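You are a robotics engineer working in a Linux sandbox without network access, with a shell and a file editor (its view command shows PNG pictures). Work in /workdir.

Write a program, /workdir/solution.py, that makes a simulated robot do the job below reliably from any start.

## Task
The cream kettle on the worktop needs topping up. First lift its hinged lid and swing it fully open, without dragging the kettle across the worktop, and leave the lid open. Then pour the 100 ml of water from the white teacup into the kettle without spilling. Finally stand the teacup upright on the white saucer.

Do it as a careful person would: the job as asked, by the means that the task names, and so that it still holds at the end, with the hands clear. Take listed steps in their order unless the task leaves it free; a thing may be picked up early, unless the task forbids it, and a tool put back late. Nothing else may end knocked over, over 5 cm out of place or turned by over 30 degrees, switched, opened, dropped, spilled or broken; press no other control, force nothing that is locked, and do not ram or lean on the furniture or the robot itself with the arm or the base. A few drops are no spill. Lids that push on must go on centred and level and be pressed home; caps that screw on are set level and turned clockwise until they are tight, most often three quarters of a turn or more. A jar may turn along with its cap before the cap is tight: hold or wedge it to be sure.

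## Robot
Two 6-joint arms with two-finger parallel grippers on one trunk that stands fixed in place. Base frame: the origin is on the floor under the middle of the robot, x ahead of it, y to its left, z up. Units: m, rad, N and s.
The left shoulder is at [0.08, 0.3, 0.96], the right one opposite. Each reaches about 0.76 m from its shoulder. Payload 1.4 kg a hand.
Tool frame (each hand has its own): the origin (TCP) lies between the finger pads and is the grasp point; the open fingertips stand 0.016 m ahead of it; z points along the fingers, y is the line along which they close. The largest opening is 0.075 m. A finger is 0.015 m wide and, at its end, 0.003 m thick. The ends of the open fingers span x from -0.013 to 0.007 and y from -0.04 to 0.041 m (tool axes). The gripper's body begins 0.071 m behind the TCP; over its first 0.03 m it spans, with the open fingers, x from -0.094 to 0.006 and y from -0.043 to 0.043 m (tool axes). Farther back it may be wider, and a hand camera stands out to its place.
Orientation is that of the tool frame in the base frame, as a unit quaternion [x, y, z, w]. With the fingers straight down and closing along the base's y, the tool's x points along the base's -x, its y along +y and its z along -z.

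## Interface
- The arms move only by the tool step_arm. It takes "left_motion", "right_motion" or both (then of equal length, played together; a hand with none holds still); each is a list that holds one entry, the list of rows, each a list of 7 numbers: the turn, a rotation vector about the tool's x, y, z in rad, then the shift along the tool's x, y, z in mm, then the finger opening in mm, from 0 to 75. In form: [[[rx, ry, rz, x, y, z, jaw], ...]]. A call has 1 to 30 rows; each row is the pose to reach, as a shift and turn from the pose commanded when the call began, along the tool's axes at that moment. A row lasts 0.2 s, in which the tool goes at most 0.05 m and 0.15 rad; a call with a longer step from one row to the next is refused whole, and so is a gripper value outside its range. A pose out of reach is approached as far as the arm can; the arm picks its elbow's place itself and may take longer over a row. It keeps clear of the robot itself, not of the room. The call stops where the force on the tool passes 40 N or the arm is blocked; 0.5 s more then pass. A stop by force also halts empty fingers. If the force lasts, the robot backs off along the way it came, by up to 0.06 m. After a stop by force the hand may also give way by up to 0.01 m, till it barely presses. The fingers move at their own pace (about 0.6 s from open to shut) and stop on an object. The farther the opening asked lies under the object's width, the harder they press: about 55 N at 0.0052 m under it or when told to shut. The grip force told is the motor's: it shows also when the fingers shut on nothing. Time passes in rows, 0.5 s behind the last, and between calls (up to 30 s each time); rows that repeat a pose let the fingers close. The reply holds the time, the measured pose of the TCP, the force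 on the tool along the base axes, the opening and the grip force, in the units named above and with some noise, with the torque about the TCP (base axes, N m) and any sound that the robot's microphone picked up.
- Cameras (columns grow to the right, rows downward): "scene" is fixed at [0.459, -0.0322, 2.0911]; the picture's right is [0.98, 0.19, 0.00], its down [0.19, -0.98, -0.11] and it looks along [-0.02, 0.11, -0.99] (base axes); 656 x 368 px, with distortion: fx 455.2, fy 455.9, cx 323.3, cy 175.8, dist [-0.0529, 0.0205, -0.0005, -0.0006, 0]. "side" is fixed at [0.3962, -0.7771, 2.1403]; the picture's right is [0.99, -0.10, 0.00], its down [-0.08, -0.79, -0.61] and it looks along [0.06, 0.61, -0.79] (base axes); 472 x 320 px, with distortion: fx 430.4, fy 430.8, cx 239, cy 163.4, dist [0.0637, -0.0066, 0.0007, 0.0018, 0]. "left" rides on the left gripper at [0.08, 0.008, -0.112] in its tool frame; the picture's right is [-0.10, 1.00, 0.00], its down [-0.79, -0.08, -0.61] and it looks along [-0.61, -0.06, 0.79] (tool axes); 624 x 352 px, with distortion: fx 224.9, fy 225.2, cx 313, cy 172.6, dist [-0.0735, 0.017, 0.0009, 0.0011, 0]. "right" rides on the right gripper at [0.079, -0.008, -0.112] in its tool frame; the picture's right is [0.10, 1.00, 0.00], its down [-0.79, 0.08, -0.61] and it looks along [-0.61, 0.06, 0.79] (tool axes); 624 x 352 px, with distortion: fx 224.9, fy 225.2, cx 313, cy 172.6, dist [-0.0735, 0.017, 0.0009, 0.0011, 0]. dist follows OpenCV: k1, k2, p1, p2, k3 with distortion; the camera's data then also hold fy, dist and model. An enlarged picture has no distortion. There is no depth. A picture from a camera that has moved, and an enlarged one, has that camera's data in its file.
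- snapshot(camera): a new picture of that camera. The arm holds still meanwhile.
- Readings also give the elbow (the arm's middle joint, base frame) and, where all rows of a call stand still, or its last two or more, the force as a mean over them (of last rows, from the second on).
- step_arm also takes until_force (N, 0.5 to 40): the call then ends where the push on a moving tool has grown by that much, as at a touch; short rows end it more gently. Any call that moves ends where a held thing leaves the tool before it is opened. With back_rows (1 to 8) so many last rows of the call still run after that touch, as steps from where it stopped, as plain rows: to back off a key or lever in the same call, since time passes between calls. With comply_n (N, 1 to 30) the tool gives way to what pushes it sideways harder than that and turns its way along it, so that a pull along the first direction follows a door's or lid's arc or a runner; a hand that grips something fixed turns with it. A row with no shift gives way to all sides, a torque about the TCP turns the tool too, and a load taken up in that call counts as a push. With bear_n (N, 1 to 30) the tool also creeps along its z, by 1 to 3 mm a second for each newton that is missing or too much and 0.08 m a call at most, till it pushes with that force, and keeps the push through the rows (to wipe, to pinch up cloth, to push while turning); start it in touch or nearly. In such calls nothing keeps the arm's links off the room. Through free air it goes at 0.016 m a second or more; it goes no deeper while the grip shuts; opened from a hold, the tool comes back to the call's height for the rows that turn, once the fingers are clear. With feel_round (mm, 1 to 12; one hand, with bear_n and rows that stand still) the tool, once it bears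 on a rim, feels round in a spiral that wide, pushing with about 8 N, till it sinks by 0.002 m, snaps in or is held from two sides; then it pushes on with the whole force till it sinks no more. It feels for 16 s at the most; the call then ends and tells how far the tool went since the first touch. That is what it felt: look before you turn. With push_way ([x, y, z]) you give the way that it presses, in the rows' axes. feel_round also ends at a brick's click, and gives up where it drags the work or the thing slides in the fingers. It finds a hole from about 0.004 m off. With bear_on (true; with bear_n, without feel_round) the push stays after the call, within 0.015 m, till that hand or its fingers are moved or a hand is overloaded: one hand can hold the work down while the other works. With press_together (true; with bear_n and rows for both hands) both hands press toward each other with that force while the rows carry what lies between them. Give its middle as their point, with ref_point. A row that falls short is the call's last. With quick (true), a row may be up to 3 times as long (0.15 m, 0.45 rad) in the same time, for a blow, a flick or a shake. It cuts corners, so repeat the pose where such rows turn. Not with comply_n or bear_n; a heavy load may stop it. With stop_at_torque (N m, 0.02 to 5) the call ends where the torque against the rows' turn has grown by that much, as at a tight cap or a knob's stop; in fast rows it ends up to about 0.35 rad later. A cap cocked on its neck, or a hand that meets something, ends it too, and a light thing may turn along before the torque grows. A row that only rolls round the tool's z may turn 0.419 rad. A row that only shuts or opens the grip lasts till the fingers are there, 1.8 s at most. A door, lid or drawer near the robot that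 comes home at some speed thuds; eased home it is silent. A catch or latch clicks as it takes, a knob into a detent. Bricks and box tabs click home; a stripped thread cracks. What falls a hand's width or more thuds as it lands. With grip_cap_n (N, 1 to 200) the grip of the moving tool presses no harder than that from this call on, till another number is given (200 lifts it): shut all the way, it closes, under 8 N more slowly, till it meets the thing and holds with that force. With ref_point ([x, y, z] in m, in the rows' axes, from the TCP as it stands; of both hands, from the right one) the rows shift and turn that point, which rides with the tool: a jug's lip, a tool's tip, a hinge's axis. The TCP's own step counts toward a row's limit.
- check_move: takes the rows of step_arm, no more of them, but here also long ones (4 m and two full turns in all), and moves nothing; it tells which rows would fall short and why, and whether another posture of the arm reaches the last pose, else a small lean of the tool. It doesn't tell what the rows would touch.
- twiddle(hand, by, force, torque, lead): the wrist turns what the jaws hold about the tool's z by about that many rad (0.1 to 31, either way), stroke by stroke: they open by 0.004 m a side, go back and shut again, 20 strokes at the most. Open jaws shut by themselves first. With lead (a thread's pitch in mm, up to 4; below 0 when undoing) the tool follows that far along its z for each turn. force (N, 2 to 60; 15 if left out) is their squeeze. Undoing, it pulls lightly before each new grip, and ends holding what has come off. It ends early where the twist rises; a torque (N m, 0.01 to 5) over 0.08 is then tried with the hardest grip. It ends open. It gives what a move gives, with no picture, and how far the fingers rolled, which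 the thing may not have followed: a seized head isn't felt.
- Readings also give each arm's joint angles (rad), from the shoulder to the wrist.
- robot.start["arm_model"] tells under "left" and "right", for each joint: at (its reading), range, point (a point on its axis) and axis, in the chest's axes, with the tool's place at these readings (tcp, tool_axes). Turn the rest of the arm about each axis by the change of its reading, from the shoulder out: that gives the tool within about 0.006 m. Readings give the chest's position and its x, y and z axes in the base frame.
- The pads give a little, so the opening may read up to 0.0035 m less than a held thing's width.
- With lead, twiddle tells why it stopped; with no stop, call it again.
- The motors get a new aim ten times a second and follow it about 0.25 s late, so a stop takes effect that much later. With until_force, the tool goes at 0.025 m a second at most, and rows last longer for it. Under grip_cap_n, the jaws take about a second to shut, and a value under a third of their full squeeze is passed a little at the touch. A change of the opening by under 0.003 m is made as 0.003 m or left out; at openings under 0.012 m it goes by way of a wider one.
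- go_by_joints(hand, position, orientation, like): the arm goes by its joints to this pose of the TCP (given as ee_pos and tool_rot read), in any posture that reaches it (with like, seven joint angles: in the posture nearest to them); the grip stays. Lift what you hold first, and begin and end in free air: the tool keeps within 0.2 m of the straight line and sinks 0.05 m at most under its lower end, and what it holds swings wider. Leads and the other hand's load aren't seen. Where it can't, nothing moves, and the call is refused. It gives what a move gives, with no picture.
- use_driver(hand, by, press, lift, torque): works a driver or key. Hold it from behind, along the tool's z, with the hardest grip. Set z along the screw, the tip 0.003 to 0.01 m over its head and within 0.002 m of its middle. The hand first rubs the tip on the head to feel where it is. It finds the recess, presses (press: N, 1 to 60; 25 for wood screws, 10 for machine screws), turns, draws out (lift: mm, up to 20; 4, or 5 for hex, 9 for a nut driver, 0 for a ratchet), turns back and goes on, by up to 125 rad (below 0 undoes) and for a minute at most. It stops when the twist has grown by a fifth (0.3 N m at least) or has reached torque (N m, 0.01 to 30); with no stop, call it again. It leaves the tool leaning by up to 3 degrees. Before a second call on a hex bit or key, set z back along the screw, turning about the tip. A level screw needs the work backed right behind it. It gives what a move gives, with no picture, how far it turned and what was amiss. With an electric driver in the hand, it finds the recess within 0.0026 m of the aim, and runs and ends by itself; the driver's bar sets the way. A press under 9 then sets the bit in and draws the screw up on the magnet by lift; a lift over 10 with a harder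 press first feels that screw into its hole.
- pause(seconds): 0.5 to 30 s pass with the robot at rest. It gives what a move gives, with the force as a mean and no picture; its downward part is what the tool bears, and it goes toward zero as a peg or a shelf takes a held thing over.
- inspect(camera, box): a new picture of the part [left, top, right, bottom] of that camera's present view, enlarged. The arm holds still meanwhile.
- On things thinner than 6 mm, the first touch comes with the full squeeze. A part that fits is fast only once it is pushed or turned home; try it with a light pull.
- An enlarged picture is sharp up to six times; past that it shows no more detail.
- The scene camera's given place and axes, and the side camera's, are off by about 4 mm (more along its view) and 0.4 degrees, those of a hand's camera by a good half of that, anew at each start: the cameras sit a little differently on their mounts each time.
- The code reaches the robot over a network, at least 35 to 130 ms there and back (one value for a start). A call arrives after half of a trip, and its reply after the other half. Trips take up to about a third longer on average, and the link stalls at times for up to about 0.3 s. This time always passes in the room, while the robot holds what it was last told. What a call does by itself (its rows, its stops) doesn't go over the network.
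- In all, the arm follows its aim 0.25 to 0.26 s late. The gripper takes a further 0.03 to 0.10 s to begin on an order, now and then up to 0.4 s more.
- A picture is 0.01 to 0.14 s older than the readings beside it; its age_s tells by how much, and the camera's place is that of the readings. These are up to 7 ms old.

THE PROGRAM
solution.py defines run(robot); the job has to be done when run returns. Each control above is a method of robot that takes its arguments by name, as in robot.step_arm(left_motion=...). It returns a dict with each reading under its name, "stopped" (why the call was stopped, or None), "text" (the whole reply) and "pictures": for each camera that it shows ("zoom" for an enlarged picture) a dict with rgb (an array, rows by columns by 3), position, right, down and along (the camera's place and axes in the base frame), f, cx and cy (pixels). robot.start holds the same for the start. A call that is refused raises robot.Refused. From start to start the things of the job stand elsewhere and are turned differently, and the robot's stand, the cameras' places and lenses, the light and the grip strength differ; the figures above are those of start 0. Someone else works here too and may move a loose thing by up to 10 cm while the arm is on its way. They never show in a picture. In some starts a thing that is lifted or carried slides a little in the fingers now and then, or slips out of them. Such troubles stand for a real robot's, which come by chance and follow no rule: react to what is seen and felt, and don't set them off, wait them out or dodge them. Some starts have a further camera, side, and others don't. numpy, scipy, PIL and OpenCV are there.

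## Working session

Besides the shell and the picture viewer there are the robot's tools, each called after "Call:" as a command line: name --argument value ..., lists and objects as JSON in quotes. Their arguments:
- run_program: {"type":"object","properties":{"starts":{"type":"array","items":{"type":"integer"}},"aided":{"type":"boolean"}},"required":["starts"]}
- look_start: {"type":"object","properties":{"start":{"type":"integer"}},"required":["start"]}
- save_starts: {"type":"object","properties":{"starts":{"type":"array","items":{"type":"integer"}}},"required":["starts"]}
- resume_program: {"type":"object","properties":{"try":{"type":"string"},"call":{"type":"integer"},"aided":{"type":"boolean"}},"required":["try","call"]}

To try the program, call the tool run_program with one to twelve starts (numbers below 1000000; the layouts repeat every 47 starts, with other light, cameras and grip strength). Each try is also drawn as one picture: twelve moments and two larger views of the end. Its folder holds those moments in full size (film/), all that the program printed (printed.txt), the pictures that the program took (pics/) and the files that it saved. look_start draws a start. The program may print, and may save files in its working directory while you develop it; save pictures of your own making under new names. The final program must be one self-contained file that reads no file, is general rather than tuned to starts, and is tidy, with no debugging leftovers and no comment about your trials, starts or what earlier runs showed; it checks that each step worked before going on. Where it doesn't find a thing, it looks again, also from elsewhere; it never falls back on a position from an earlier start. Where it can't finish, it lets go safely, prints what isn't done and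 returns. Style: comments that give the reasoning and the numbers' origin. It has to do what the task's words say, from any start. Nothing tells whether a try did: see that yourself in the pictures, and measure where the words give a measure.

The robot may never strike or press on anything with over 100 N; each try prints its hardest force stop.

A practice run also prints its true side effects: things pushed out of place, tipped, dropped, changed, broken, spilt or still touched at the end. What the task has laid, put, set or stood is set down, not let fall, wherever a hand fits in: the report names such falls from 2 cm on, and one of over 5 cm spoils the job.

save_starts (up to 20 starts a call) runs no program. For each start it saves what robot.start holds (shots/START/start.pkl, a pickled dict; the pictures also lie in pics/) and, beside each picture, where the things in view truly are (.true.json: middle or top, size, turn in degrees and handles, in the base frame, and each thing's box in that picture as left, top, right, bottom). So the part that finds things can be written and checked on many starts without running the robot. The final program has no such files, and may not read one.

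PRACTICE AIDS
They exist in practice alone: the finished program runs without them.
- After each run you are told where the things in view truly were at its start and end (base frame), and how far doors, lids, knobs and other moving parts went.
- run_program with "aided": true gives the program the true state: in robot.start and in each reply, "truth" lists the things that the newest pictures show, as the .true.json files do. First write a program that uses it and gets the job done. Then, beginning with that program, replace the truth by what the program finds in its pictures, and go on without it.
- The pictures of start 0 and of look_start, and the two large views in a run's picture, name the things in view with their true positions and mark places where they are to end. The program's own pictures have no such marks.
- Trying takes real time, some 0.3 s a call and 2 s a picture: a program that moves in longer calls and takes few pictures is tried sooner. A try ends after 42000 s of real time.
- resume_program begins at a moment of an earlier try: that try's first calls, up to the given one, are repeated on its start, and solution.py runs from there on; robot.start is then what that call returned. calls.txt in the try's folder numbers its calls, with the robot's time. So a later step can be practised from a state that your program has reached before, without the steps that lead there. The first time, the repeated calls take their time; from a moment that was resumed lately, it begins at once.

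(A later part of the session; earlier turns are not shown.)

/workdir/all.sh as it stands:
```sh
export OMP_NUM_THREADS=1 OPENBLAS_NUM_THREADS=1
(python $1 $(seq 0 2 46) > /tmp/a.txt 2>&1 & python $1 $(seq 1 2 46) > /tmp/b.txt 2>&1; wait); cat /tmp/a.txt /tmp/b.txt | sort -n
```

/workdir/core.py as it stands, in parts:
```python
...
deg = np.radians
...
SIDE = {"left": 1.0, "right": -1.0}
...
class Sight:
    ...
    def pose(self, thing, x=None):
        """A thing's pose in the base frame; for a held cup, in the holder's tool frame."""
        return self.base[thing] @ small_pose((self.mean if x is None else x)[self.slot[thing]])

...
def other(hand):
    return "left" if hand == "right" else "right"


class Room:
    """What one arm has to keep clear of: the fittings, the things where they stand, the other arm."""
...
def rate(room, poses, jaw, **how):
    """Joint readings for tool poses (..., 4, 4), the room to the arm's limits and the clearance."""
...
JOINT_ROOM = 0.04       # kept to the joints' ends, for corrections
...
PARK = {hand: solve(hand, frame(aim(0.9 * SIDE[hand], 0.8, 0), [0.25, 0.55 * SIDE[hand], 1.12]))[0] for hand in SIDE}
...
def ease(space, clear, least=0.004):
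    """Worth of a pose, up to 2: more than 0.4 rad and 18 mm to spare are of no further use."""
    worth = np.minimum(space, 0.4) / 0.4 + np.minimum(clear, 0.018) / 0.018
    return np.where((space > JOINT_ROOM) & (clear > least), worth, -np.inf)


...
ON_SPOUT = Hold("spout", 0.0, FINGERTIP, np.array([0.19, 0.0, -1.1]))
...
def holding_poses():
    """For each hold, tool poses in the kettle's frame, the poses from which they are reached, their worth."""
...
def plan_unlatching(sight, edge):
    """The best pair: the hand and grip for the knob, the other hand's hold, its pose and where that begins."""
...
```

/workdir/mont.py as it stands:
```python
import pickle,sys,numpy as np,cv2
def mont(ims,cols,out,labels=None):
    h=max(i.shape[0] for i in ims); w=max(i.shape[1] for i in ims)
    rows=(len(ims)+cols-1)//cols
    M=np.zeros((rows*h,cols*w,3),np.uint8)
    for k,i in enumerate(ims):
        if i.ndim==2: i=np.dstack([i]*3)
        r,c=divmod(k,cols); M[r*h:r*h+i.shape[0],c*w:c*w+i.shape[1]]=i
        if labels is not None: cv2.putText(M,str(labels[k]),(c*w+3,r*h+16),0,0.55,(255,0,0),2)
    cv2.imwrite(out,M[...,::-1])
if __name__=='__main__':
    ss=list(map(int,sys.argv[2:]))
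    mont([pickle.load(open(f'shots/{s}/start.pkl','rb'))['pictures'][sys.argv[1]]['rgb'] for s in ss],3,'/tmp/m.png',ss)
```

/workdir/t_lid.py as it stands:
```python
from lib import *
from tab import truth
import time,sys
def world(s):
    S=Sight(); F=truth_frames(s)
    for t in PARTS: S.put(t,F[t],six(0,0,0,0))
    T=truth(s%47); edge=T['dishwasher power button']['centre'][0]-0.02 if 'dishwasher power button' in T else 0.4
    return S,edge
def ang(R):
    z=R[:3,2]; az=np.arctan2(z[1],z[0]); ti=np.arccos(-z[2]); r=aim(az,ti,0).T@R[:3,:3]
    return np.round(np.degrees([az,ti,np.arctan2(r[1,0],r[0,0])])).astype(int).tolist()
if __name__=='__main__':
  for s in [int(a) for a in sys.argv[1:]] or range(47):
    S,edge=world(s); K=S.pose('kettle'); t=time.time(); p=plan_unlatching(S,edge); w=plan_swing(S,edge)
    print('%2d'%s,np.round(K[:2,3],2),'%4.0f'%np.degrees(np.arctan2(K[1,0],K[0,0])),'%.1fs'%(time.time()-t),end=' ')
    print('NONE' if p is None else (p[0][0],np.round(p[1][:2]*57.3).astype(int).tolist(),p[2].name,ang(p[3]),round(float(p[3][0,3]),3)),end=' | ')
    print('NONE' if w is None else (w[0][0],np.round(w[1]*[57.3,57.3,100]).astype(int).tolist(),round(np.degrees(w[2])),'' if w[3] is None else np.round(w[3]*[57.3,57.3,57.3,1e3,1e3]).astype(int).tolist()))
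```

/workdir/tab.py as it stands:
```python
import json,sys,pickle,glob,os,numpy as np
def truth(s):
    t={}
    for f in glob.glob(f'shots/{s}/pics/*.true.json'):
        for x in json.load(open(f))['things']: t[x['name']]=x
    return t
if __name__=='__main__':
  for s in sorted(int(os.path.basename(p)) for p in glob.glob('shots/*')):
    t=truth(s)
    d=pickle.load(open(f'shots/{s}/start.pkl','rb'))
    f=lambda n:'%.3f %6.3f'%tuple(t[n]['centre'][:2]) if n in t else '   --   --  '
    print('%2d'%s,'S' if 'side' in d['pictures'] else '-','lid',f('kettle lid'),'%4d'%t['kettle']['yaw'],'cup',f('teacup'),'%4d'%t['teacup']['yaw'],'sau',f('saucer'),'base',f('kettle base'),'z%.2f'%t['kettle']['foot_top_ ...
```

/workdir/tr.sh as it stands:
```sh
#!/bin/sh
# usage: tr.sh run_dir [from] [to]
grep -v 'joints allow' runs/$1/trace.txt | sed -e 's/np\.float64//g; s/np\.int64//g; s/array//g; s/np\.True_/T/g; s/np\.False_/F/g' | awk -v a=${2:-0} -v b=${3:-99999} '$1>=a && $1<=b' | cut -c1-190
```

Call:
run_program --starts '[33,15,7,2]' --aided true

```text
start 33: the program ran to its end; ended at 348 s after 219 calls; force stops 0; side effects: none; picture: runs/042_start33/film.png
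truly, at the start (base frame, m): kettle lid middle [0.535, 0.001, 1.109], turned to -0.0 degrees (shut 0.0, open 82.0); teacup middle [0.469, 0.263, 0.941], turned -171.0 degrees; kettle middle [0.561, -0.009, 1.008], turned -21.0 degrees; saucer middle [0.519, -0.363, 0.92], turned 1.0 degrees; dishwasher start button middle [0.4, -0.17, 0.771], slid to -0.0 (shut 0.0, open 0.002); dishwasher power button middle [0.4, 0.17, 0.771], slid to -0.0 (shut 0.0, open 0.002); dishwasher program dial middle [0.391, 0.11, 0.777], turned to 0.0 degrees (shut 0.0, open 240.0); kettle switch middle [0.548, -0.108, 0.932], turned to -0.0 degrees (shut 0.0, open 14.0); top right waiters' station drawer middle [0.626, -0.472, 0.788], slid to 0.0 (shut 0.0, open 0.475); kettle base middle [0.728, -0.304, 0.921], turned -90.0 degrees; second right waiters' station drawer middle [0.626, -0.472, 0.642], slid to 0.0 (shut 0.0, open 0.475)
truly, at the end (base frame, m): kettle lid middle [0.583, -0.017, 1.166], turned to 82.0 degrees (shut 0.0, open 82.0); teacup middle [0.509, -0.366, 0.947], turned -159.0 degrees; kettle middle [0.563, -0.01, 1.008], turned -21.0 degrees; saucer middle [0.519, -0.363, 0.92], turned 1.0 degrees
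truly, parts that move: kettle lid turns from 0 (shut) to 82 (open) degrees: -0 at the start, -0 to 82 on the way, 82 at the end; dishwasher start button slides from 0 (shut) to 2 (open) mm: -0 at the start, -0 to -0 on the way, -0 at the end; dishwasher power button slides from 0 (shut) to 2 (open) mm: -0 at the start, -0 to -0 on the way, -0 at the end; dishwasher program dial turns from 0 (shut) to 240 (open) degrees: 0 at the start, 0 to 0 on the way, 0 at the end; kettle switch turns from 0 (shut) to 14 (open) degrees: -0 at the start, -0 to -0 on the way, 0 at the end; top right waiters' station drawer slides from 0 (shut) to 475 (open) mm: 0 at the start, 0 to 0 on the way, 0 at the end; second right waiters' station drawer slides from 0 (shut) to 475 (open) mm: 0 at the start, 0 to 0 on the way, 0 at the end; washing-up liquid's pump slides from 0 (shut) to 15 (open) mm: -0 at the start, -0 to -0 on the way, -0 at the end
Done: the lid is open, the water is in the kettle and the cup stands on the saucer.

start 15: the program ran to its end; ended at 646 s after 418 calls; force stops 0; side effects: none; picture: runs/042_start15/film.png
truly, at the start (base frame, m): kettle lid middle [0.571, 0.012, 1.109], turned to -0.0 degrees (shut 0.0, open 82.0); teacup middle [0.615, 0.268, 0.941], turned 94.0 degrees; kettle middle [0.543, 0.007, 1.008], turned -169.0 degrees; saucer middle [0.529, -0.275, 0.92], turned -105.0 degrees; dishwasher power button middle [0.4, 0.22, 0.771], slid to -0.0 (shut 0.0, open 0.002); dishwasher program dial middle [0.391, 0.16, 0.777], turned to 0.0 degrees (shut 0.0, open 240.0); dishwasher start button middle [0.4, -0.12, 0.771], slid to -0.0 (shut 0.0, open 0.002); kettle switch middle [0.502, 0.098, 0.932], turned to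 -0.0 degrees (shut 0.0, open 14.0); top right waiters' station drawer middle [0.626, -0.422, 0.788], slid to 0.0 (shut 0.0, open 0.475); second right waiters' station drawer middle [0.626, -0.422, 0.642], slid to 0.0 (shut 0.0, open 0.475); kettle base middle [0.757, -0.302, 0.921], turned -90.0 degrees
truly, at the end (base frame, m): kettle lid middle [0.539, 0.0, 1.166], turned to 81.9 degrees (shut 0.0, open 82.0); teacup middle [0.522, -0.273, 0.947], turned 154.0 degrees; kettle middle [0.56, 0.005, 1.008], turned -166.0 degrees; saucer middle [0.529, -0.275, 0.92], turned -105.0 degrees
truly, parts that move: kettle lid turns from 0 (shut) to 82 (open) degrees: -0 at the start, -0 to 82 on the way, 81.9 at the end; dishwasher power button slides from 0 (shut) to 2 (open) mm: -0 at the start, -0 to -0 on the way, -0 at the end; dishwasher program dial turns from 0 (shut) to 240 (open) degrees: 0 at the start, 0 to 0 on the way, 0 at the end; dishwasher start button slides from 0 (shut) to 2 (open) mm: -0 at the start, -0 to -0 on the way, -0 at the end; kettle switch turns from 0 (shut) to 14 (open) degrees: -0 at the start, -0 to -0 on the way, 0 at the end; top right waiters' station drawer slides from 0 (shut) to 475 (open) mm: 0 at the start, 0 to 0 on the way, 0 at the end; second right waiters' station drawer slides from 0 (shut) to 475 (open) mm: 0 at the start, 0 to 0 on the way, 0 at the end; coffee machine pod lever turns from 0 (shut) to 95 (open) degrees: -0 at the start, -0 to -0 on the way, -0 at the end
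Setback: the lid's catch still holds
Setback: the lid's catch still holds
Setback: the kettle isn't where it was
Done: the lid is open, the water is in the kettle and the cup stands on the saucer.

start 7: the program ran to its end; ended at 108 s after 79 calls; force stops 0; side effects: none; picture: runs/042_start7/film.png
truly, at the start (base frame, m): kettle lid middle [0.635, 0.084, 1.109], turned to -0.0 degrees (shut 0.0, open 82.0); teacup middle [0.516, 0.357, 0.941], turned -169.0 degrees; kettle middle [0.61, 0.073, 1.008], turned -155.0 degrees; saucer middle [0.474, -0.183, 0.92], turned -93.0 degrees; dishwasher power button middle [0.4, 0.22, 0.771], slid to -0.0 (shut 0.0, open 0.002); dishwasher program dial middle [0.391, 0.16, 0.777], turned to 0.0 degrees (shut 0.0, open 240.0); dishwasher start button middle [0.4, -0.12, 0.771], slid to -0.0 (shut 0.0, open 0.002); kettle switch middle [0.546, 0.149, 0.932], turned to -0.0 degrees (shut 0.0, open 14.0); top right waiters' station drawer middle [0.626, -0.422, 0.788], slid to 0.0 (shut 0.0, open 0.475); second right waiters' station drawer middle [0.626, -0.422, 0.642], slid to 0.0 (shut 0.0, open 0.475); kettle base middle [0.728, -0.281, 0.921], turned -90.0 degrees
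truly, at the end (base frame, m): kettle lid middle [0.635, 0.084, 1.109], turned to -0.0 degrees (shut 0.0, open 82.0); teacup middle [0.516, 0.357, 0.941], turned -169.0 degrees; kettle middle [0.61, 0.073, 1.008], turned -155.0 degrees; saucer middle [0.474, -0.183, 0.92], turned -93.0 degrees
truly, parts that move: kettle lid turns from 0 (shut) to 82 (open) degrees: -0 at the start, -0 to -0 on the way, -0 at the end; dishwasher power button slides from 0 (shut) to 2 (open) mm: -0 at the start, -0 to -0 on the way, -0 at the end; dishwasher program dial turns from 0 (shut) to 240 (open) degrees: 0 at the start, 0 to 0 on the way, 0 at the end; dishwasher start button slides from 0 (shut) to 2 (open) mm: -0 at the start, -0 to -0 on the way, -0 at the end; kettle switch turns from 0 (shut) to 14 (open) degrees: -0 at the start, -0 to -0 on the way, -0 at the end; top right waiters' station drawer slides from 0 (shut) to 475 (open) mm: 0 at the start, 0 to 0 on the way, 0 at the end; second right waiters' station drawer slides from 0 (shut) to 475 (open) mm: 0 at the start, 0 to 0 on the way, 0 at the end
Setback: the right arm can't reach that far
Setback: the right arm can't reach that far
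Setback: the right arm can't reach that far
Setback: the right arm can't reach that far
Setback: the right arm can't reach that far
Setback: the right arm can't reach that far
Not done: finding the things, opening the lid, pouring the water, standing the cup on the saucer, leaving the lid open

start 2: the program ran to its end; ended at 334 s after 191 calls; force stops 0; side effects: none; picture: runs/042_start2/film.png
truly, at the start (base frame, m): kettle lid middle [0.466, -0.158, 1.109], turned to -0.0 degrees (shut 0.0, open 82.0); teacup middle [0.549, 0.112, 0.941], turned -33.0 degrees; kettle middle [0.438, -0.152, 1.008], turned 169.0 degrees; saucer middle [0.48, -0.365, 0.92], turned -80.0 degrees; dishwasher power button middle [0.35, 0.17, 0.771], slid to -0.0 (shut 0.0, open 0.002); dishwasher program dial middle [0.341, 0.11, 0.777], turned to 0.0 degrees (shut 0.0, open 240.0); kettle switch middle [0.433, -0.053, 0.932], turned to -0.0 degrees (shut 0.0, open 14.0); dishwasher start button middle [0.35, -0.17, 0.771], slid to -0.0 (shut 0.0, open 0.002); top right waiters' station drawer middle [0.576, -0.472, 0.788], slid to 0.0 (shut 0.0, open 0.475)
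truly, at the end (base frame, m): kettle lid middle [0.466, -0.158, 1.109], turned to -0.0 degrees (shut 0.0, open 82.0); teacup middle [0.549, 0.112, 0.941], turned -33.0 degrees; kettle middle [0.438, -0.152, 1.008], turned 169.0 degrees; saucer middle [0.48, -0.365, 0.92], turned -80.0 degrees; coffee machine pod lever middle [0.635, -0.7, 1.145], turned to -0.0 degrees (shut 0.0, open 95.0)
truly, parts that move: kettle lid turns from 0 (shut) to 82 (open) degrees: -0 at the start, -0 to -0 on the way, -0 at the end; dishwasher power button slides from 0 (shut) to 2 (open) mm: -0 at the start, -0 to -0 on the way, -0 at the end; dishwasher program dial turns from 0 (shut) to 240 (open) degrees: 0 at the start, 0 to 0 on the way, 0 at the end; kettle switch turns from 0 (shut) to 14 (open) degrees: -0 at the start, -0 to -0 on the way, 0 at the end; dishwasher start button slides from 0 (shut) to 2 (open) mm: -0 at the start, -0 to -0 on the way, -0 at the end; top right waiters' station drawer slides from 0 (shut) to 475 (open) mm: 0 at the start, 0 to 0 on the way, 0 at the end; coffee machine pod lever turns from 0 (shut) to 95 (open) degrees: -0 at the start, -0 to -0 on the way, -0 at the end; washing-up liquid's pump slides from 0 (shut) to 15 (open) mm: -0 at the start, -0 to -0 on the way, -0 at the end
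Setback: the kettle isn't where it was
Setback: the kettle isn't where it was
Setback: the kettle isn't where it was
Setback: the kettle isn't where it was
Setback: the kettle isn't where it was
Setback: the kettle isn't where it was
Not done: opening the lid, pouring the water, standing the cup on the saucer, leaving the lid open
```

```bash
cd /workdir && ./tr.sh 042_start33 | grep -v ' fit ' | head -90; echo; ./tr.sh 042_start15 | grep -v ' fit ' | head -120
```

```text
  0  survey
  4   find kettle
  7    = [ 0.53  -0.002  0.91 ] -21
  7   find saucer
 10    = [ 0.518 -0.365  0.91 ] -1
 10   find cup
 13    marks 7 scene now -6 best 82 at 110 other -2
 13    marks 8 side now -12 best 43 at 110 other 9
 13    = [0.481 0.265 0.91 ] -172
 24  open_lid
 24   lid_is_open
 26    = False
 26   unlatch
 26    find kettle
 28     = [0.531 0.002 0.91 ] -21
 28    plan ('right', ([90., 80.,  0.]), 'spout', ([ 0.892, -0.37 , -0.259]))
 28    hold_kettle left
 28     reach left kettle
 43      = [-0.3 -0.  -0.6]
 44     lean left [-0. -0. -4.] [-0.3  0.2 -2.7]
 44     = (([-0.066,  0.   ,  0.196]), 0.0)
 44    reach right kettle
 57     = [-0.1  0.6 -0.9]
 59    knob w23 a0.2 [-16  -3 221] [-77   7 203] roll 0 TRUE lid 0.0 piv [0.589, -0.02, 1.109] tilt 0 yaw -21.0
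 61    knob w23 a1.1 [-16  -4 222] [-77   5 203] roll 1 TRUE lid 0.1 piv [0.589, -0.02, 1.109] tilt 0 yaw -21.0
 63    knob w23 a0.7 [-16  -3 221] [-77   7 204] roll 1 TRUE lid 0.1 piv [0.589, -0.02, 1.109] tilt 0 yaw -21.0
 65    knob w23 a0.9 [-16  -3 221] [-77   8 204] roll 1 TRUE lid 0.1 piv [0.589, -0.02, 1.109] tilt 0 yaw -21.0
 67    knob w23 a0.9 [-16  -3 221] [-77   6 203] roll 1 TRUE lid 0.1 piv [0.589, -0.02, 1.109] tilt 0 yaw -21.0
 69    knob w23 a1.1 [-15  -4 221] [-77   6 203] roll 2 TRUE lid 0.1 piv [0.589, -0.02, 1.109] tilt 0 yaw -21.0
 71    knob w23 a1.0 [-15  -4 221] [-76   7 203] roll 2 TRUE lid 0.1 piv [0.59, -0.021, 1.109] tilt 0 yaw -21.0
 73    knob w23 a1.2 [-15  -4 222] [-76   6 203] roll 2 TRUE lid 0.1 piv [0.59, -0.021, 1.109] tilt 0 yaw -21.0
 75    knob w23 a1.2 [-16  -3 222] [-76   8 204] roll 3 TRUE lid 0.1 piv [0.59, -0.021, 1.109] tilt 0 yaw -22.0
 77    knob w23 a1.1 [-14  -4 221] [-76   5 203] roll 3 TRUE lid 0.1 piv [0.59, -0.021, 1.109] tilt 0 yaw -22.0
 79    knob w22 a23.2 [ -4  -4 249] [-76   6 204] roll 1 TRUE lid 20.6 piv [0.59, -0.022, 1.109] tilt 0 yaw -22.0
 80    clear_hands
 84     lean left [0. 0. 4.] [ 0.8 -0.3  1.9]
 88   find kettle
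 90    = [0.533 0.001 0.91 ] -21
 90   plan ('right', ([97.507, 87.006, -0.   ]), '82', None)
 90   reach right kettle
102    = [0.4 0.3 0.7]
104   knob w23 a4.0 [-13  -5 224] [-473  401  210] roll 4 TRUE lid 3.0 piv [0.59, -0.021, 1.109] tilt 0 yaw -21.0
104   swing right
105    = 18.7
106   knob w23 a18.7 [ -4  -4 241] [-473  401  210] roll 18 TRUE lid 17.5 piv [0.59, -0.021, 1.109] tilt 0 yaw -21.0
106   swing right
107    = 85.9
108   knob w23 a85.9 [ 73  -5 274] [-473  401  210] roll 80 TRUE lid 82.0 piv [0.591, -0.02, 1.109] tilt 0 yaw -21.0
108   clear_hands
112   lid_is_open
114    = True
114  pour
114   find kettle
116    = [0.533 0.001 0.91 ] -21
116   find saucer
118    = [ 0.518 -0.363  0.91 ] -1
118   find cup
120    marks 41 scene now 89 best 89 at 0 other -2
120    marks 42 side now 51 best 51 at 0 other 12
120    = [0.482 0.265 0.91 ] -172
120   take_cup
120    reach left cup
123     marks 43 left now 0 best 10 at 302 other 5
125     marks 44 left now 70 best 70 at 0 other 9
127     marks 45 left now 62 best 62 at 0 other 6
130     marks 46 left now 49 best 49 at 0 other 8
132     marks 47 left now 30 best 30 at 0 other 10
133     = [-0.2  0.7 -0. ]
135    lean left [0.  0.  1.8] [0.9 0.7 1.1]
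140    = (((4.566874326180489), 'left', 0, (0), F), 0.0109, ([ 0.   ,  0.   , -0.   , -0.004,  0.014,  0.018]))
140   put_cup
150    lower_and_release left
151     lean left [-0.  -0.  -0.6] [-0.2 -0.7  0.7]
154    = [0.473 0.25  0.91 ] -142
154   find kettle
156    = [0.533 0.001 0.91 ] -21
156   find saucer
158    = [ 0.518 -0.363  0.91 ] -1
158   find cup
160    marks 56 scene now 44 best 53 at 350 other -4
160    marks 57 side now -1 best 23 at 352 other -2
160    = [0.473 0.248 0.91 ] -145
160   take_cup
160    reach right cup
165     marks 59 right now 45 best 45 at 0 other 9
167     marks 60 right now 55 best 55 at 0 other 8
170     marks 61 right now 56 best 56 at 0 other 11
173     marks 62 right now 37 best 37 at 0 other 13
174     = [-0.2 -0.3  0.3]
176    lean right [0.  0.  1.8] [ 0.8 -0.6  0.9]

  0  survey
  4   find kettle
  7    = [0.575 0.007 0.91 ] -170
  7   find saucer
 10    = [ 0.531 -0.279  0.91 ] -2
 10   find cup
 13    marks 7 scene now 31 best 31 at 0 other 3
 13    marks 8 side now 6 best 18 at 214 other 8
 13    = [0.619 0.251 0.91 ] 94
 24  open_lid
 24   lid_is_open
 26    = False
 26   unlatch
 26    find kettle
 28     = [0.575 0.01  0.91 ] -169
 28    plan ('left', ([98., 80.,  0.]), 'handle', ([-0.966,  0.   , -0.259]))
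 28    hold_kettle right
 28     reach right kettle
 43      = [ 0.  -0.1  0.9]
 45     lean right [-0. -0. -4.] [-0.2  0.2 -1.8]
 45     = (([0.087, 0.   , 0.179]), 0.0237)
 45    reach left kettle
 63     = [ 0.2 -0.4 -2.5]
 65    knob w23 a-1.6 [-13  -5 217] [ 88   2 176] roll -0 TRUE lid 0.0 piv [0.514, 0.002, 1.109] tilt 0 yaw -170.0
 67    knob w23 a-0.5 [-15  -6 219] [ 88   1 176] roll 1 TRUE lid 0.1 piv [0.514, 0.002, 1.109] tilt 0 yaw -169.0
 69    knob w23 a-0.9 [-15  -6 219] [ 87   1 177] roll 2 TRUE lid 0.1 piv [0.515, 0.002, 1.109] tilt 0 yaw -169.0
 71    knob w23 a-1.1 [-16  -6 219] [ 87   1 176] roll 2 TRUE lid 0.1 piv [0.515, 0.002, 1.109] tilt 0 yaw -169.0
 73    knob w23 a-1.0 [-16  -5 219] [ 86   1 177] roll 3 TRUE lid 0.1 piv [0.516, 0.002, 1.109] tilt 0 yaw -169.0
 75    knob w22 a-0.5 [-17  -6 220] [ 86   1 177] roll 4 TRUE lid 0.1 piv [0.516, 0.002, 1.109] tilt 0 yaw -169.0
 77    knob w22 a0.0 [-17  -6 221] [ 85   1 176] roll 6 TRUE lid 0.1 piv [0.517, 0.002, 1.109] tilt 0 yaw -169.0
 79    knob w22 a-0.1 [-18  -5 221] [ 84   2 177] roll 8 TRUE lid 0.1 piv [0.518, 0.002, 1.109] tilt 0 yaw -170.0
 80    clear_hands
 84     lean right [0. 0. 4.] [-0.6  1.3  1.3]
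 88   find kettle
 90    = [0.579 0.01  0.91 ] -170
 90   plan ('left', ([105.008,  80.006,  -0.   ]), '82', None)
 90   reach left kettle
105    = [-0.3  0.7 -0.5]
107   knob w22 a-1.2 [-15  -5 219] [421 495 201] roll 0 TRUE lid -0.0 piv [0.518, 0.002, 1.109] tilt 0 yaw -170.0
107   swing left
108    = 2.5
109   knob w22 a2.5 [-13  -8 223] [421 495 201] roll 14 TRUE lid 0.1 piv [0.517, 0.003, 1.109] tilt 0 yaw -166.0
109   swing left
110    = 0.5
111   knob w22 a0.5 [-19  -7 222] [421 495 201] roll 5 TRUE lid -0.0 piv [0.522, 0.003, 1.113] tilt 2 yaw -166.0
111   RAISED Setback("the lid's catch still holds")
111  clear_hands
114  open_lid
114   lid_is_open
116    = False
116   unlatch
116    find kettle
118     = [0.578 0.014 0.91 ] -166
118    plan ('left', ([98., 80.,  0.]), 'handle', ([-0.966,  0.   , -0.259]))
118    hold_kettle right
118     reach right kettle
130      = [ 0.4  0.8 -1. ]
132     lean right [-0. -0. -4.] [-0.5  0.6 -2.6]
132     = (([0.088, 0.   , 0.177]), 0.0237)
132    reach left kettle
145     = [-0.6 -0.5  0.5]
147    knob w23 a1.2 [-15  -5 222] [ 88   1 174] roll 1 TRUE lid -0.0 piv [0.518, 0.003, 1.109] tilt 0 yaw -166.0
149    knob w23 a2.8 [-16  -4 224] [ 88   1 174] roll 2 TRUE lid 0.1 piv [0.518, 0.003, 1.109] tilt 0 yaw -166.0
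151    knob w23 a2.0 [-17  -4 224] [ 87   1 175] roll 3 TRUE lid 0.1 piv [0.519, 0.003, 1.109] tilt 0 yaw -167.0
153    knob w22 a2.1 [-18  -4 224] [ 87   1 174] roll 4 TRUE lid 0.1 piv [0.519, 0.003, 1.109] tilt 0 yaw -167.0
155    knob w22 a3.1 [-18  -3 226] [ 86   0 174] roll 5 TRUE lid 0.1 piv [0.52, 0.003, 1.109] tilt 0 yaw -167.0
156    clear_hands
159     lean right [0. 0. 4.] [ 0.2 -0.   2.5]
163   find kettle
165    = [0.581 0.013 0.91 ] -167
165   plan ('left', ([97.507, 80.006, -0.   ]), '82', None)
165   reach left kettle
177    = [ 0.1 -0.3 -0.6]
179   knob w23 a-0.7 [-15  -6 219] [443 481 201] roll 0 TRUE lid 0.0 piv [0.52, 0.003, 1.109] tilt 0 yaw -167.0
179   swing left
180    = 1.7
181   knob w22 a1.7 [-13  -7 222] [443 481 201] roll 14 TRUE lid 0.1 piv [0.519, 0.003, 1.109] tilt 0 yaw -166.0
181   swing left
182    = 0.5
183   knob w22 a0.5 [-27  -6 224] [443 481 201] roll 7 TRUE lid -0.0 piv [0.532, 0.004, 1.116] tilt 3 yaw -166.0
183   RAISED Setback("the lid's catch still holds")
183  clear_hands
187  open_lid
187   lid_is_open
189    = False
189   unlatch
189    find kettle
191     = [0.585 0.014 0.91 ] -166
191    plan ('left', ([98., 80.,  0.]), 'handle', ([-0.966,  0.   , -0.259]))
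191    hold_kettle right
191     reach right kettle
205      = [-1.3 -0.1  0.4]
207     lean right [-0. -0. -4.] [-0.4  0.2 -3.1]
207     = (([0.087, 0.   , 0.177]), 0.0237)
207    reach left kettle
218     = [ 1.  -0.6  0.7]
220    knob w23 a1.6 [-14  -6 222] [ 89   2 175] roll 0 TRUE lid -0.0 piv [0.525, 0.003, 1.109] tilt 0 yaw -166.0
222    knob w23 a2.6 [-14  -5 224] [ 88   3 175] roll 1 TRUE lid 0.1 piv [0.525, 0.003, 1.109] tilt 0 yaw -166.0
224    knob w23 a2.4 [-14  -5 223] [ 89   1 175] roll 1 TRUE lid 0.1 piv [0.525, 0.003, 1.109] tilt 0 yaw -166.0
226    knob w23 a2.6 [-15  -5 224] [ 89   2 175] roll 1 TRUE lid 0.1 piv [0.525, 0.003, 1.109] tilt 0 yaw -166.0
228    knob w23 a3.5 [-14  -5 225] [ 89   2 174] roll 1 TRUE lid 0.1 piv [0.525, 0.003, 1.109] tilt 0 yaw -166.0
230    knob w22 a6.1 [-18  -2 230] [ 85   3 174] roll 6 TRUE lid 5.9 piv [0.53, 0.0, 1.109] tilt 0 yaw -167.0
231    clear_hands
234     lean right [0. 0. 4.] [ 0.2 -0.2  2.1]
238   find kettle
240    = [0.59 0.01 0.91] -167
240   plan ('left', ([105.008,  80.006,  -0.   ]), '82', None)
240   reach left kettle
254    = [-0.3  0.4  1.1]
256   knob w23 a3.7 [-13  -5 225] [450 476 201] roll 3 TRUE lid 3.0 piv [0.529, 0.0, 1.109] tilt 0 yaw -167.0
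256   swing left
257    = 17.8
258   knob w23 a17.8 [ -5  -4 242] [451 476 200] roll 16 TRUE lid 16.4 piv [0.529, 0.0, 1.109] tilt 0 yaw -167.0
258   swing left
259    = 84.0
260   knob w23 a84.0 [ 71  -2 273] [451 476 200] roll 73 TRUE lid 82.0 piv [0.53, -0.001, 1.109] tilt 0 yaw -166.0
260   clear_hands
263   lid_is_open
265    = True
265  pour
```

```bash
cd /workdir && ./tr.sh 042_start7 | head -40; echo; ./tr.sh 042_start2 | head -90
```

```text
  0  survey
  4   find kettle
  6    fit 1 scene kettle 0.79/936 lid 0.88/340 LID -0.0 [0.582, 0.06, 1.109]
  7    fit 2 side kettle 0.85/1088 lid 0.86/256 LID -0.0 [0.582, 0.06, 1.109]
  7    = [0.633 0.084 0.91 ] -155
  7   find saucer
  9    fit 4 scene saucer 1.00/600
 10    fit 5 side saucer 0.95/584
 10    = [ 0.471 -0.186  0.91 ] -0
 10   find cup
 12    fit 7 scene cup 0.87/720 handle 0.69/156 CUP err [-1. -4. -0.] tilt 0/0
 13    fit 8 side cup 0.66/700 handle 0.54/200 CUP err [-3. -3. -0.] tilt 0/0
 13    marks 7 scene now 47 best 47 at 0 other 15
 13    marks 8 side now 64 best 64 at 0 other 3
 13    = [0.525 0.357 0.91 ] -169
 16   fit 10 left kettle 0.86/584 saucer 0.00/0 cup 0.91/172 lid 0.67/172 handle 0.00/0 LID -0.0 [0.582, 0.06, 1.109] CUP err [-3. -3. -0.] tilt 0/0
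 18   fit 11 left kettle 0.86/464 saucer 0.66/188 cup 0.72/232 lid 0.75/96 handle 0.44/36 LID -0.0 [0.582, 0.06, 1.109] CUP err [-3. -2. -0.] tilt 0/0
 19   RAISED Setback("the right arm can't reach that far")
 19  clear_hands
 19  survey
 19   find kettle
 20    fit 12 scene kettle 0.77/924 lid 0.90/332 LID -0.0 [0.582, 0.06, 1.109]
 21    fit 13 side kettle 0.85/1092 lid 0.89/256 LID -0.0 [0.582, 0.06, 1.109]
 21    = [0.634 0.085 0.91 ] -155
 21   find saucer
 22    fit 14 scene saucer 1.00/600
 23    fit 15 side saucer 0.95/584
 23    = [ 0.47  -0.185  0.91 ] 0
 23   find cup
 24    fit 16 scene cup 0.85/716 handle 0.61/152 CUP err [-3. -3. -0.] tilt 0/0
 25    fit 17 side cup 0.63/700 handle 0.50/200 CUP err [-4. -2. -0.] tilt 0/0
 25    marks 16 scene now 46 best 46 at 0 other 18
 25    marks 17 side now 67 best 67 at 2 other 4
 25    = [0.525 0.357 0.91 ] -169
 28   fit 19 left kettle 0.76/552 saucer 0.00/0 cup 0.97/144 lid 0.72/172 handle 0.00/0 LID -0.0 [0.582, 0.06, 1.109] CUP err [-4. -2. -0.] tilt 0/0
 30   fit 20 left kettle 0.84/464 saucer 0.72/184 cup 0.74/228 lid 0.65/104 handle 0.56/36 LID -0.0 [0.582, 0.06, 1.109] CUP err [-4. -2. -0.] tilt 0/0
 31   RAISED Setback("the right arm can't reach that far")
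 31  clear_hands
 31  survey
 31   find kettle

  0  survey
  2   find kettle
  4    fit 1 scene kettle 0.83/1012 lid 0.88/336 LID -0.0 [0.409, -0.146, 1.109]
  5    fit 2 side kettle 0.86/884 lid 0.85/248 LID -0.0 [0.409, -0.146, 1.109]
  5    = [ 0.464 -0.156  0.91 ] 169
  5   find saucer
  7    fit 4 scene saucer 1.00/600
  8    fit 5 side saucer 1.00/600
  8    = [ 0.476 -0.362  0.91 ] -1
  8   find cup
 10    fit 7 scene cup 0.59/668 handle 0.11/76 CUP err [ 295. -108.    0.] tilt 0/0
 11    fit 8 side cup 0.09/636 handle 0.04/108 CUP err [ 295. -108.    0.] tilt 0/0
 11    marks 7 scene now -5 best 1 at 44 other -1
 11    = [0.831 0.001 0.91 ] 11
 14   fit 10 left kettle 0.85/600 saucer 0.65/92 cup 0.35/68 lid 0.82/180 handle 0.00/0 LID -0.0 [0.409, -0.146, 1.109] CUP err [ 295. -108.    0.] tilt 0/0
 16   fit 11 left kettle 0.93/444 saucer 0.55/80 cup 0.17/24 lid 0.96/108 handle 0.00/0 LID -0.0 [0.409, -0.146, 1.109] CUP err [ 296. -108.    0.] tilt 0/0
 19   fit 12 right kettle 0.87/516 saucer 1.00/216 cup 0.00/0 lid 0.82/176 handle 0.00/0 LID -0.0 [0.409, -0.146, 1.109] CUP err [ 296. -109.    0.] tilt 0/0
 20      ! ['right hand out of reach, approached as far as the arm can: row 11 (row 11: joint 4 at its end (1 is at the shoulder); short by 0.008 m and 0.035 rad)']
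 21   fit 13 right kettle 0.94/532 saucer 0.92/248 cup 0.31/52 lid 1.00/56 handle 0.00/0 LID -0.0 [0.409, -0.146, 1.109] CUP err [ 296. -108.    0.] tilt 0/0
 22  open_lid
 22   lid_is_open
 23    fit 14 scene kettle 0.54/948 lid 0.06/216 LID -0.0 [0.409, -0.146, 1.109]
 24    fit 15 side kettle 0.57/984 lid 0.06/264 LID -0.0 [0.409, -0.146, 1.109]
 24    = False
 24   unlatch
 24    find kettle
 25     fit 16 scene kettle 0.84/1012 lid 0.87/344 LID -0.0 [0.409, -0.146, 1.109]
 26     fit 17 side kettle 0.84/880 lid 0.73/248 LID -0.0 [0.409, -0.146, 1.109]
 26     = [ 0.465 -0.155  0.91 ] 169
 26    plan ('left', ([98., 87.,  0.]), 'spout', ([-0.235, -0.875, -0.423]))
 26    hold_kettle right
 26     reach right kettle
 29      fit 18 right kettle 0.33/12 saucer 0.00/0 cup 0.30/108 lid 0.00/8 handle 0.00/0 LID -0.0 [0.409, -0.146, 1.109] CUP err [ 296. -108.   -0.] tilt 0/0
 29      fit 18 right kettle 0.00/0 saucer 0.00/0 lid 0.00/0 LID -0.0 [0.409, -0.146, 1.109]
 29      fit 18 right kettle 0.00/0 lid 0.00/0 LID -0.0 [0.409, -0.146, 1.109]
 31      fit 19 right kettle 0.68/152 saucer 1.00/32 cup 0.21/116 lid 0.70/132 handle 0.00/0 LID -0.0 [0.409, -0.146, 1.109] CUP err [ 295. -108.   -0.] tilt 0/0
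 31      fit 19 right kettle 0.74/152 saucer 1.00/32 lid 0.70/132 LID -0.0 [0.409, -0.146, 1.109]
 33      fit 20 right kettle 0.96/336 saucer 0.00/0 cup 0.24/68 lid 0.96/272 handle 0.00/0 LID -0.0 [0.409, -0.146, 1.109] CUP err [ 295. -108.   -0.] tilt 0/0
 33      fit 20 right kettle 0.96/332 saucer 0.00/0 lid 0.96/268 LID -0.0 [0.409, -0.146, 1.109]
 36      fit 21 right kettle 0.87/376 saucer 0.00/0 cup 0.38/64 lid 0.89/304 handle 0.00/0 LID -0.0 [0.409, -0.146, 1.109] CUP err [ 295. -108.   -0.] tilt 0/0
 39      fit 22 right kettle 0.75/388 saucer 0.00/0 cup 0.33/48 lid 0.73/324 handle 0.00/0 LID -0.0 [0.409, -0.146, 1.109] CUP err [ 295. -108.   -0.] tilt 0/0
 40      = [-0.8  0.5 -0.7]
 41     lean right [-0. -0. -4.] [ 0.2 -0.4 -2.1]
 41     = (([-0.066,  0.001,  0.197]), 0.0)
 41    reach left kettle
 44     fit 23 left kettle 0.45/404 saucer 0.00/0 cup 0.00/0 lid 0.50/232 handle 0.00/0 LID -0.0 [0.409, -0.146, 1.109] CUP err [ 295. -108.   -0.] tilt 0/0
 46     fit 24 left kettle 0.60/412 saucer 0.00/0 cup 0.00/0 lid 0.23/120 handle 0.00/0 LID -0.0 [0.409, -0.146, 1.109] CUP err [ 295. -108.   -0.] tilt 0/0
 48     fit 25 left kettle 0.30/320 saucer 0.00/0 cup 0.00/0 lid 0.00/124 handle 0.00/0 LID -0.0 [0.409, -0.146, 1.109] CUP err [ 295. -108.   -0.] tilt 0/0
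 48     fit 25 left kettle 0.32/328 lid 0.00/124 LID -0.0 [0.409, -0.146, 1.109]
 48     RAISED Setback("the kettle isn't where it was")
 48    RAISED Setback("the kettle isn't where it was")
 48   RAISED Setback("the kettle isn't where it was")
 48  clear_hands
 49   lean right [0. 0. 4.] [-0.9  1.   1.9]
 52  open_lid
 52   lid_is_open
 53    fit 26 scene kettle 0.52/968 lid 0.04/220 LID -0.0 [0.409, -0.146, 1.109]
 54    fit 27 side kettle 0.56/952 lid 0.05/248 LID -0.0 [0.409, -0.146, 1.109]
 54    = False
 54   unlatch
 54    find kettle
 55     fit 28 scene kettle 0.84/1004 lid 0.87/344 LID -0.0 [0.409, -0.146, 1.109]
 56     fit 29 side kettle 0.85/884 lid 0.69/248 LID -0.0 [0.409, -0.146, 1.109]
 56     = [ 0.465 -0.156  0.91 ] 169
 56    plan ('left', ([98., 87.,  0.]), 'spout', ([-0.235, -0.875, -0.423]))
 56    hold_kettle right
 56     reach right kettle
 58      fit 30 right kettle 0.27/44 saucer 1.00/24 cup 0.38/136 lid 0.20/40 handle 0.00/0 LID -0.0 [0.409, -0.146, 1.109] CUP err [ 295. -108.   -0.] tilt 0/0
 58      fit 30 right kettle 0.00/0 lid 0.00/0 LID -0.0 [0.409, -0.146, 1.109]
 60      fit 31 right kettle 0.75/160 saucer 1.00/36 cup 0.24/116 lid 0.74/140 handle 0.00/0 LID -0.0 [0.409, -0.146, 1.109] CUP err [ 295. -108.   -0.] tilt 0/0
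 60      fit 31 right kettle 0.75/160 saucer 1.00/36 lid 0.74/140 LID -0.0 [0.409, -0.146, 1.109]
 62      fit 32 right kettle 0.95/320 saucer 0.00/0 cup 0.37/76 lid 0.95/260 handle 0.00/0 LID -0.0 [0.409, -0.146, 1.109] CUP err [ 295. -108.   -0.] tilt 0/0
 64      fit 33 right kettle 0.97/384 saucer 0.00/0 cup 0.41/68 lid 0.97/312 handle 0.00/0 LID -0.0 [0.409, -0.146, 1.109] CUP err [ 295. -108.   -0.] tilt 0/0
 67      fit 34 right kettle 0.73/408 saucer 0.00/0 cup 0.36/44 lid 0.68/340 handle 0.00/0 LID -0.0 [0.409, -0.146, 1.109] CUP err [ 295. -108.   -0.] tilt 0/0
 69      = [-0.5  0.5 -1.2]
 70     lean right [-0. -0. -4.] [ 0.7  0.4 -2. ]
 70     = (([-0.066, -0.   ,  0.196]), 0.0)
 70    reach left kettle
 72     fit 35 left kettle 0.33/400 saucer 0.00/0 cup 0.00/0 lid 0.49/228 handle 0.00/0 LID -0.0 [0.409, -0.146, 1.109] CUP err [ 295. -108.   -0.] tilt 0/0
 72     fit 35 left kettle 0.34/396 lid 0.45/224 LID -0.0 [0.409, -0.146, 1.109]
 74     fit 36 left kettle 0.63/404 saucer 0.00/0 cup 0.00/0 lid 0.41/108 handle 0.00/0 LID -0.0 [0.409, -0.146, 1.109] CUP err [ 295. -108.   -0.] tilt 0/0
 76     fit 37 left kettle 0.33/320 saucer 0.00/0 cup 0.00/0 lid 0.00/128 handle 0.00/0 LID -0.0 [0.409, -0.146, 1.109] CUP err [ 295. -108.   -0.] tilt 0/0
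 76     fit 37 left kettle 0.32/324 lid 0.00/128 LID -0.0 [0.409, -0.146, 1.109]
 76     RAISED Setback("the kettle isn't where it was")
 76    RAISED Setback("the kettle isn't where it was")
 76   RAISED Setback("the kettle isn't where it was")
 76  clear_hands
 77   lean right [0. 0. 4.] [-0.1  1.   0.8]
 80  open_lid
 80   lid_is_open
```

```bash
cd /workdir && python show.py 042_start2 6 7 8 23 24 25 -nofit
```

```text
(no output)
```

View /tmp/m.png

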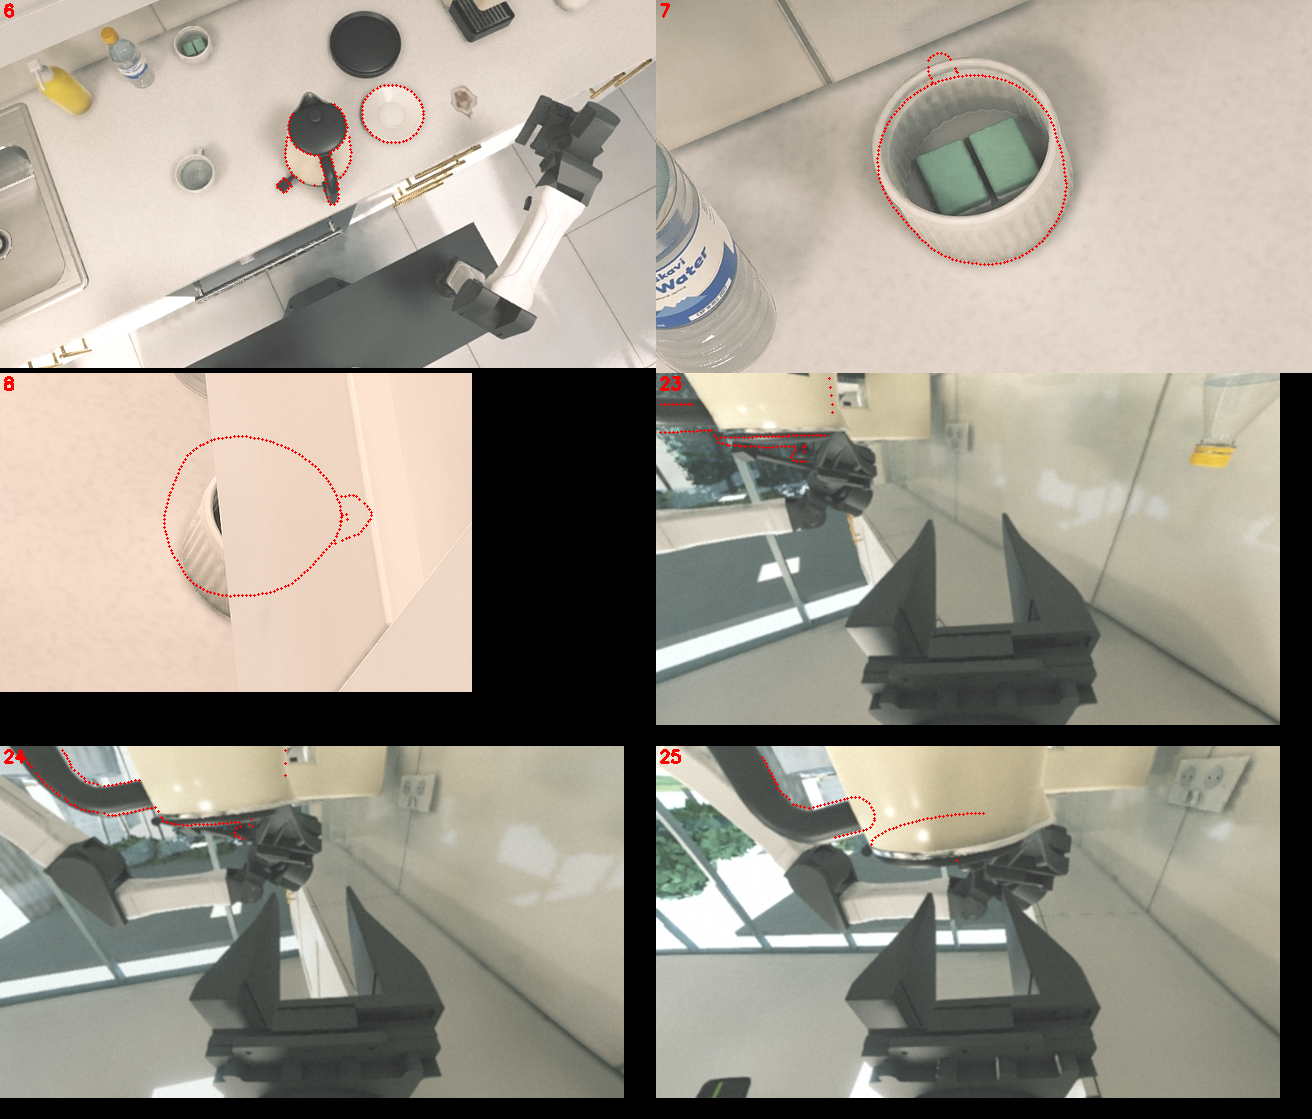

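```bash
cd /workdir && cat > t_tmp.py <<'EOF'
from t_lid import *
import core
hp=core.holding_poses
core.holding_poses=lambda: [h for h in hp() if h[0] is ON_SPOUT]
for s in [int(a) for a in sys.argv[1:]]:
    if s not in (6,7,10,12,14,15,16,18,25,31,32,35,37,38,39,40,44,19,21): continue
    S,edge=world(s); K=S.pose('kettle'); p=plan_unlatching(S,edge)
    out=[]
    for hand in SIDE:
        room=Room(S,hand,edge,PARK[other(hand)]); hold,poses,starts,worth=core.holding_poses()[0]
        q,sp,cl=rate(room,K@poses,0.0,lid=deg(6),touching=('kettle',)); q2,sp2,cl2=rate(room,K@starts,0.0,lid=0.0)
        e=np.minimum(ease(sp,cl),ease(sp2,cl2)); out.append('%s reach %d clear %d both %d best %.1f'%(hand[0],(sp>JOINT_ROOM).sum(),np.isfinite(ease(sp,cl)).sum(),np.isfinite(e).sum(),e.max()))
    print('%2d'%s,np.round(K[:2,3],2),'%4.0f'%np.degrees(np.arctan2(K[1,0],K[0,0])),'e%.2f'%edge,'NONE' if p is None else (p[0][0],np.round(p[1][:2]*57.3).astype(int).tolist(),ang(p[3])),*out,sep=' | ')
EOF
sh all.sh t_tmp.py; cat t_search.py
```

```text
                                                                      ~~~~~~~~~~~~~~~~~~~~^^^
                                                                      ~~~~~~~~~~~~~~~~~~~~^^^
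    room=Room(S,hand,edge,PARK[other(hand)]); hold,poses,starts,worth=core.holding_poses()[0]
    room=Room(S,hand,edge,PARK[other(hand)]); hold,poses,starts,worth=core.holding_poses()[0]
  File "/workdir/t_tmp.py", line 10, in <module>
  File "/workdir/t_tmp.py", line 10, in <module>
IndexError: list index out of range
IndexError: list index out of range
Traceback (most recent call last):
Traceback (most recent call last):
from lib import *
import sys,time
def startpic(s,c):
    d=pickle.load(open(f'shots/{s}/start.pkl','rb')); return mkpic(dict(cam=c,pic=d['pictures'][c],read=d))
def yaw(T): return np.arctan2(T[1,0],T[0,0])
if __name__=='__main__':
  for s in range(int(sys.argv[1]),int(sys.argv[2])):
    P=startpic(s,sys.argv[3]); F=truth_frames(s); S=Sight(); o='%2d'%s; t0=time.time()
    for th in PARTS:
        r=S.search(P,th,(0.33,-0.58),(0.84,0.56),full=th=="cup"); T=r[0][1]; e=np.linalg.norm((T-F[th])[:2,3]); dy=np.degrees(yaw(inverse(T)@F[th]))
        o+=' | %s %.2f/%.2f %3d %4d%s'%(th[0],r[0][0],r[1][0],e*1000,dy*(th!='saucer'),'*' if e>.03 else ' ')
        S.put(th,T,six(.005,0,0,.1))
    print(o,'%.0fs'%(time.time()-t0))
```

```bash
cd /workdir && cat lib.py | head -40; sed -i 's/h\[0\] is ON_SPOUT/h[0].name=="spout"/; s/^import core/import sys; core=sys.modules[plan_swing.__module__]/' t_tmp.py; sh all.sh t_tmp.py
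```

```text
import glob,pickle
for _f in sorted(glob.glob('/workdir/src/[a-y]_*.py')): exec(compile(open(_f).read(),_f,'exec'))
from mont import mont
def loadr(n,s): return pickle.load(open(f'/workdir/runs/{n:03d}_start{s}/log.pkl','rb'))
def mkpic(e):
    r=e['read']; P=Picture(e['cam'],e['pic'],{h:np.delete(r[h+'_joint angles'],2) for h in SIDE},{h:r[h+'_width'] for h in SIDE}); P.rgb=e['pic']['rgb']; return P
def truth_frames(s):
    from tab import truth
    t=truth(s%47); k=t['kettle lid']; yaw=np.arctan2(-k['axis'][0],k['axis'][1]); yaw=deg(t['kettle']['yaw'])
    K=standing(*k['centre'][:2],yaw); cy=deg(t['teacup']['yaw']); c=np.array(t['teacup']['centre'])-0.013*heading(cy)
    return {'kettle':K,'lid':K,'cup':standing(c[0],c[1],cy),'saucer':standing(*t['saucer']['centre'][:2])}
def draw(P,cam,frames,o,s=1,ok=None):
    im=cv2.resize(P.rgb,None,fx=s,fy=s,interpolation=cv2.INTER_CUBIC) if s!=1 else P.rgb.copy()
    uv=P.pixels(cam,o.points(frames))[0]
    for i,(u,v) in enumerate(uv):
        c=(255,0,0) if ok is not None and not ok[i] else (0,200,0)
        x,y=int(round((u+.5)*s-.5)),int(round((v+.5)*s-.5))
        if 0<=x<im.shape[1]-1 and 0<=y<im.shape[0]-1: im[y:y+(2 if s>1 else 1),x:x+2]=c
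    return im
 6 | [ 0.72 -0.04] |  159 | e0.40 | NONE | l reach 0 clear 0 both 0 best -inf | r reach 0 clear 0 both 0 best -inf
 7 | [0.64 0.08] | -155 | e0.38 | ('r', [203, 87], [105, 83, -70]) | l reach 122 clear 2 both 2 best 1.0 | r reach 0 clear 0 both 0 best -inf
10 | [ 0.56 -0.08] |  147 | e0.38 | ('l', [135, 87], [-83, 83, 35]) | l reach 73 clear 0 both 0 best -inf | r reach 242 clear 42 both 33 best 2.0
12 | [ 0.67 -0.04] |  176 | e0.38 | NONE | l reach 0 clear 0 both 0 best -inf | r reach 27 clear 0 both 0 best -inf
14 | [0.66 0.08] |  134 | e0.33 | ('l', [218, 80], [-105, 83, 70]) | l reach 62 clear 0 both 0 best -inf | r reach 19 clear 2 both 2 best 1.0
15 | [0.57 0.01] | -169 | e0.38 | ('r', [240, 80], [105, 83, -70]) | l reach 160 clear 2 both 2 best 1.2 | r reach 124 clear 0 both 0 best -inf
16 | [ 0.61 -0.03] | -159 | e0.48 | ('r', [233, 87], [105, 83, -70]) | l reach 84 clear 1 both 1 best 0.8 | r reach 100 clear 0 both 0 best -inf
18 | [0.65 0.07] |  153 | e0.38 | NONE | l reach 59 clear 0 both 0 best -inf | r reach 10 clear 0 both 0 best -inf
19 | [ 0.74 -0.15] |  160 | e0.38 | NONE | l reach 0 clear 0 both 0 best -inf | r reach 0 clear 0 both 0 best -inf
21 | [0.73 0.09] |  113 | e0.38 | NONE | l reach 2 clear 0 both 0 best -inf | r reach 0 clear 0 both 0 best -inf
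25 | [ 0.58 -0.06] | -164 | e0.38 | ('r', [240, 80], [105, 83, -70]) | l reach 110 clear 2 both 2 best 1.2 | r reach 165 clear 0 both 0 best -inf
31 | [0.65 0.11] | -180 | e0.33 | NONE | l reach 101 clear 0 both 0 best -inf | r reach 0 clear 0 both 0 best -inf
32 | [0.66 0.05] | -180 | e0.38 | NONE | l reach 48 clear 0 both 0 best -inf | r reach 3 clear 0 both 0 best -inf
35 | [ 0.59 -0.08] | -176 | e0.38 | NONE | l reach 55 clear 0 both 0 best -inf | r reach 158 clear 0 both 0 best -inf
37 | [ 0.7 -0.1] | -171 | e0.33 | NONE | l reach 0 clear 0 both 0 best -inf | r reach 10 clear 0 both 0 best -inf
38 | [ 0.52 -0.12] | -171 | e0.38 | ('r', [240, 72], [105, 83, -70]) | l reach 113 clear 2 both 2 best 1.3 | r reach 291 clear 0 both 0 best -inf
39 | [0.71 0.07] | -123 | e0.38 | NONE | l reach 52 clear 9 both 9 best 1.6 | r reach 0 clear 0 both 0 best -inf
40 | [0.7  0.02] | -165 | e0.38 | NONE | l reach 0 clear 0 both 0 best -inf | r reach 0 clear 0 both 0 best -inf
44 | [ 0.65 -0.01] | -134 | e0.38 | ('r', [128, 87], [90, 83, -70]) | l reach 78 clear 12 both 12 best 1.7 | r reach 27 clear 0 both 0 best -inf
```

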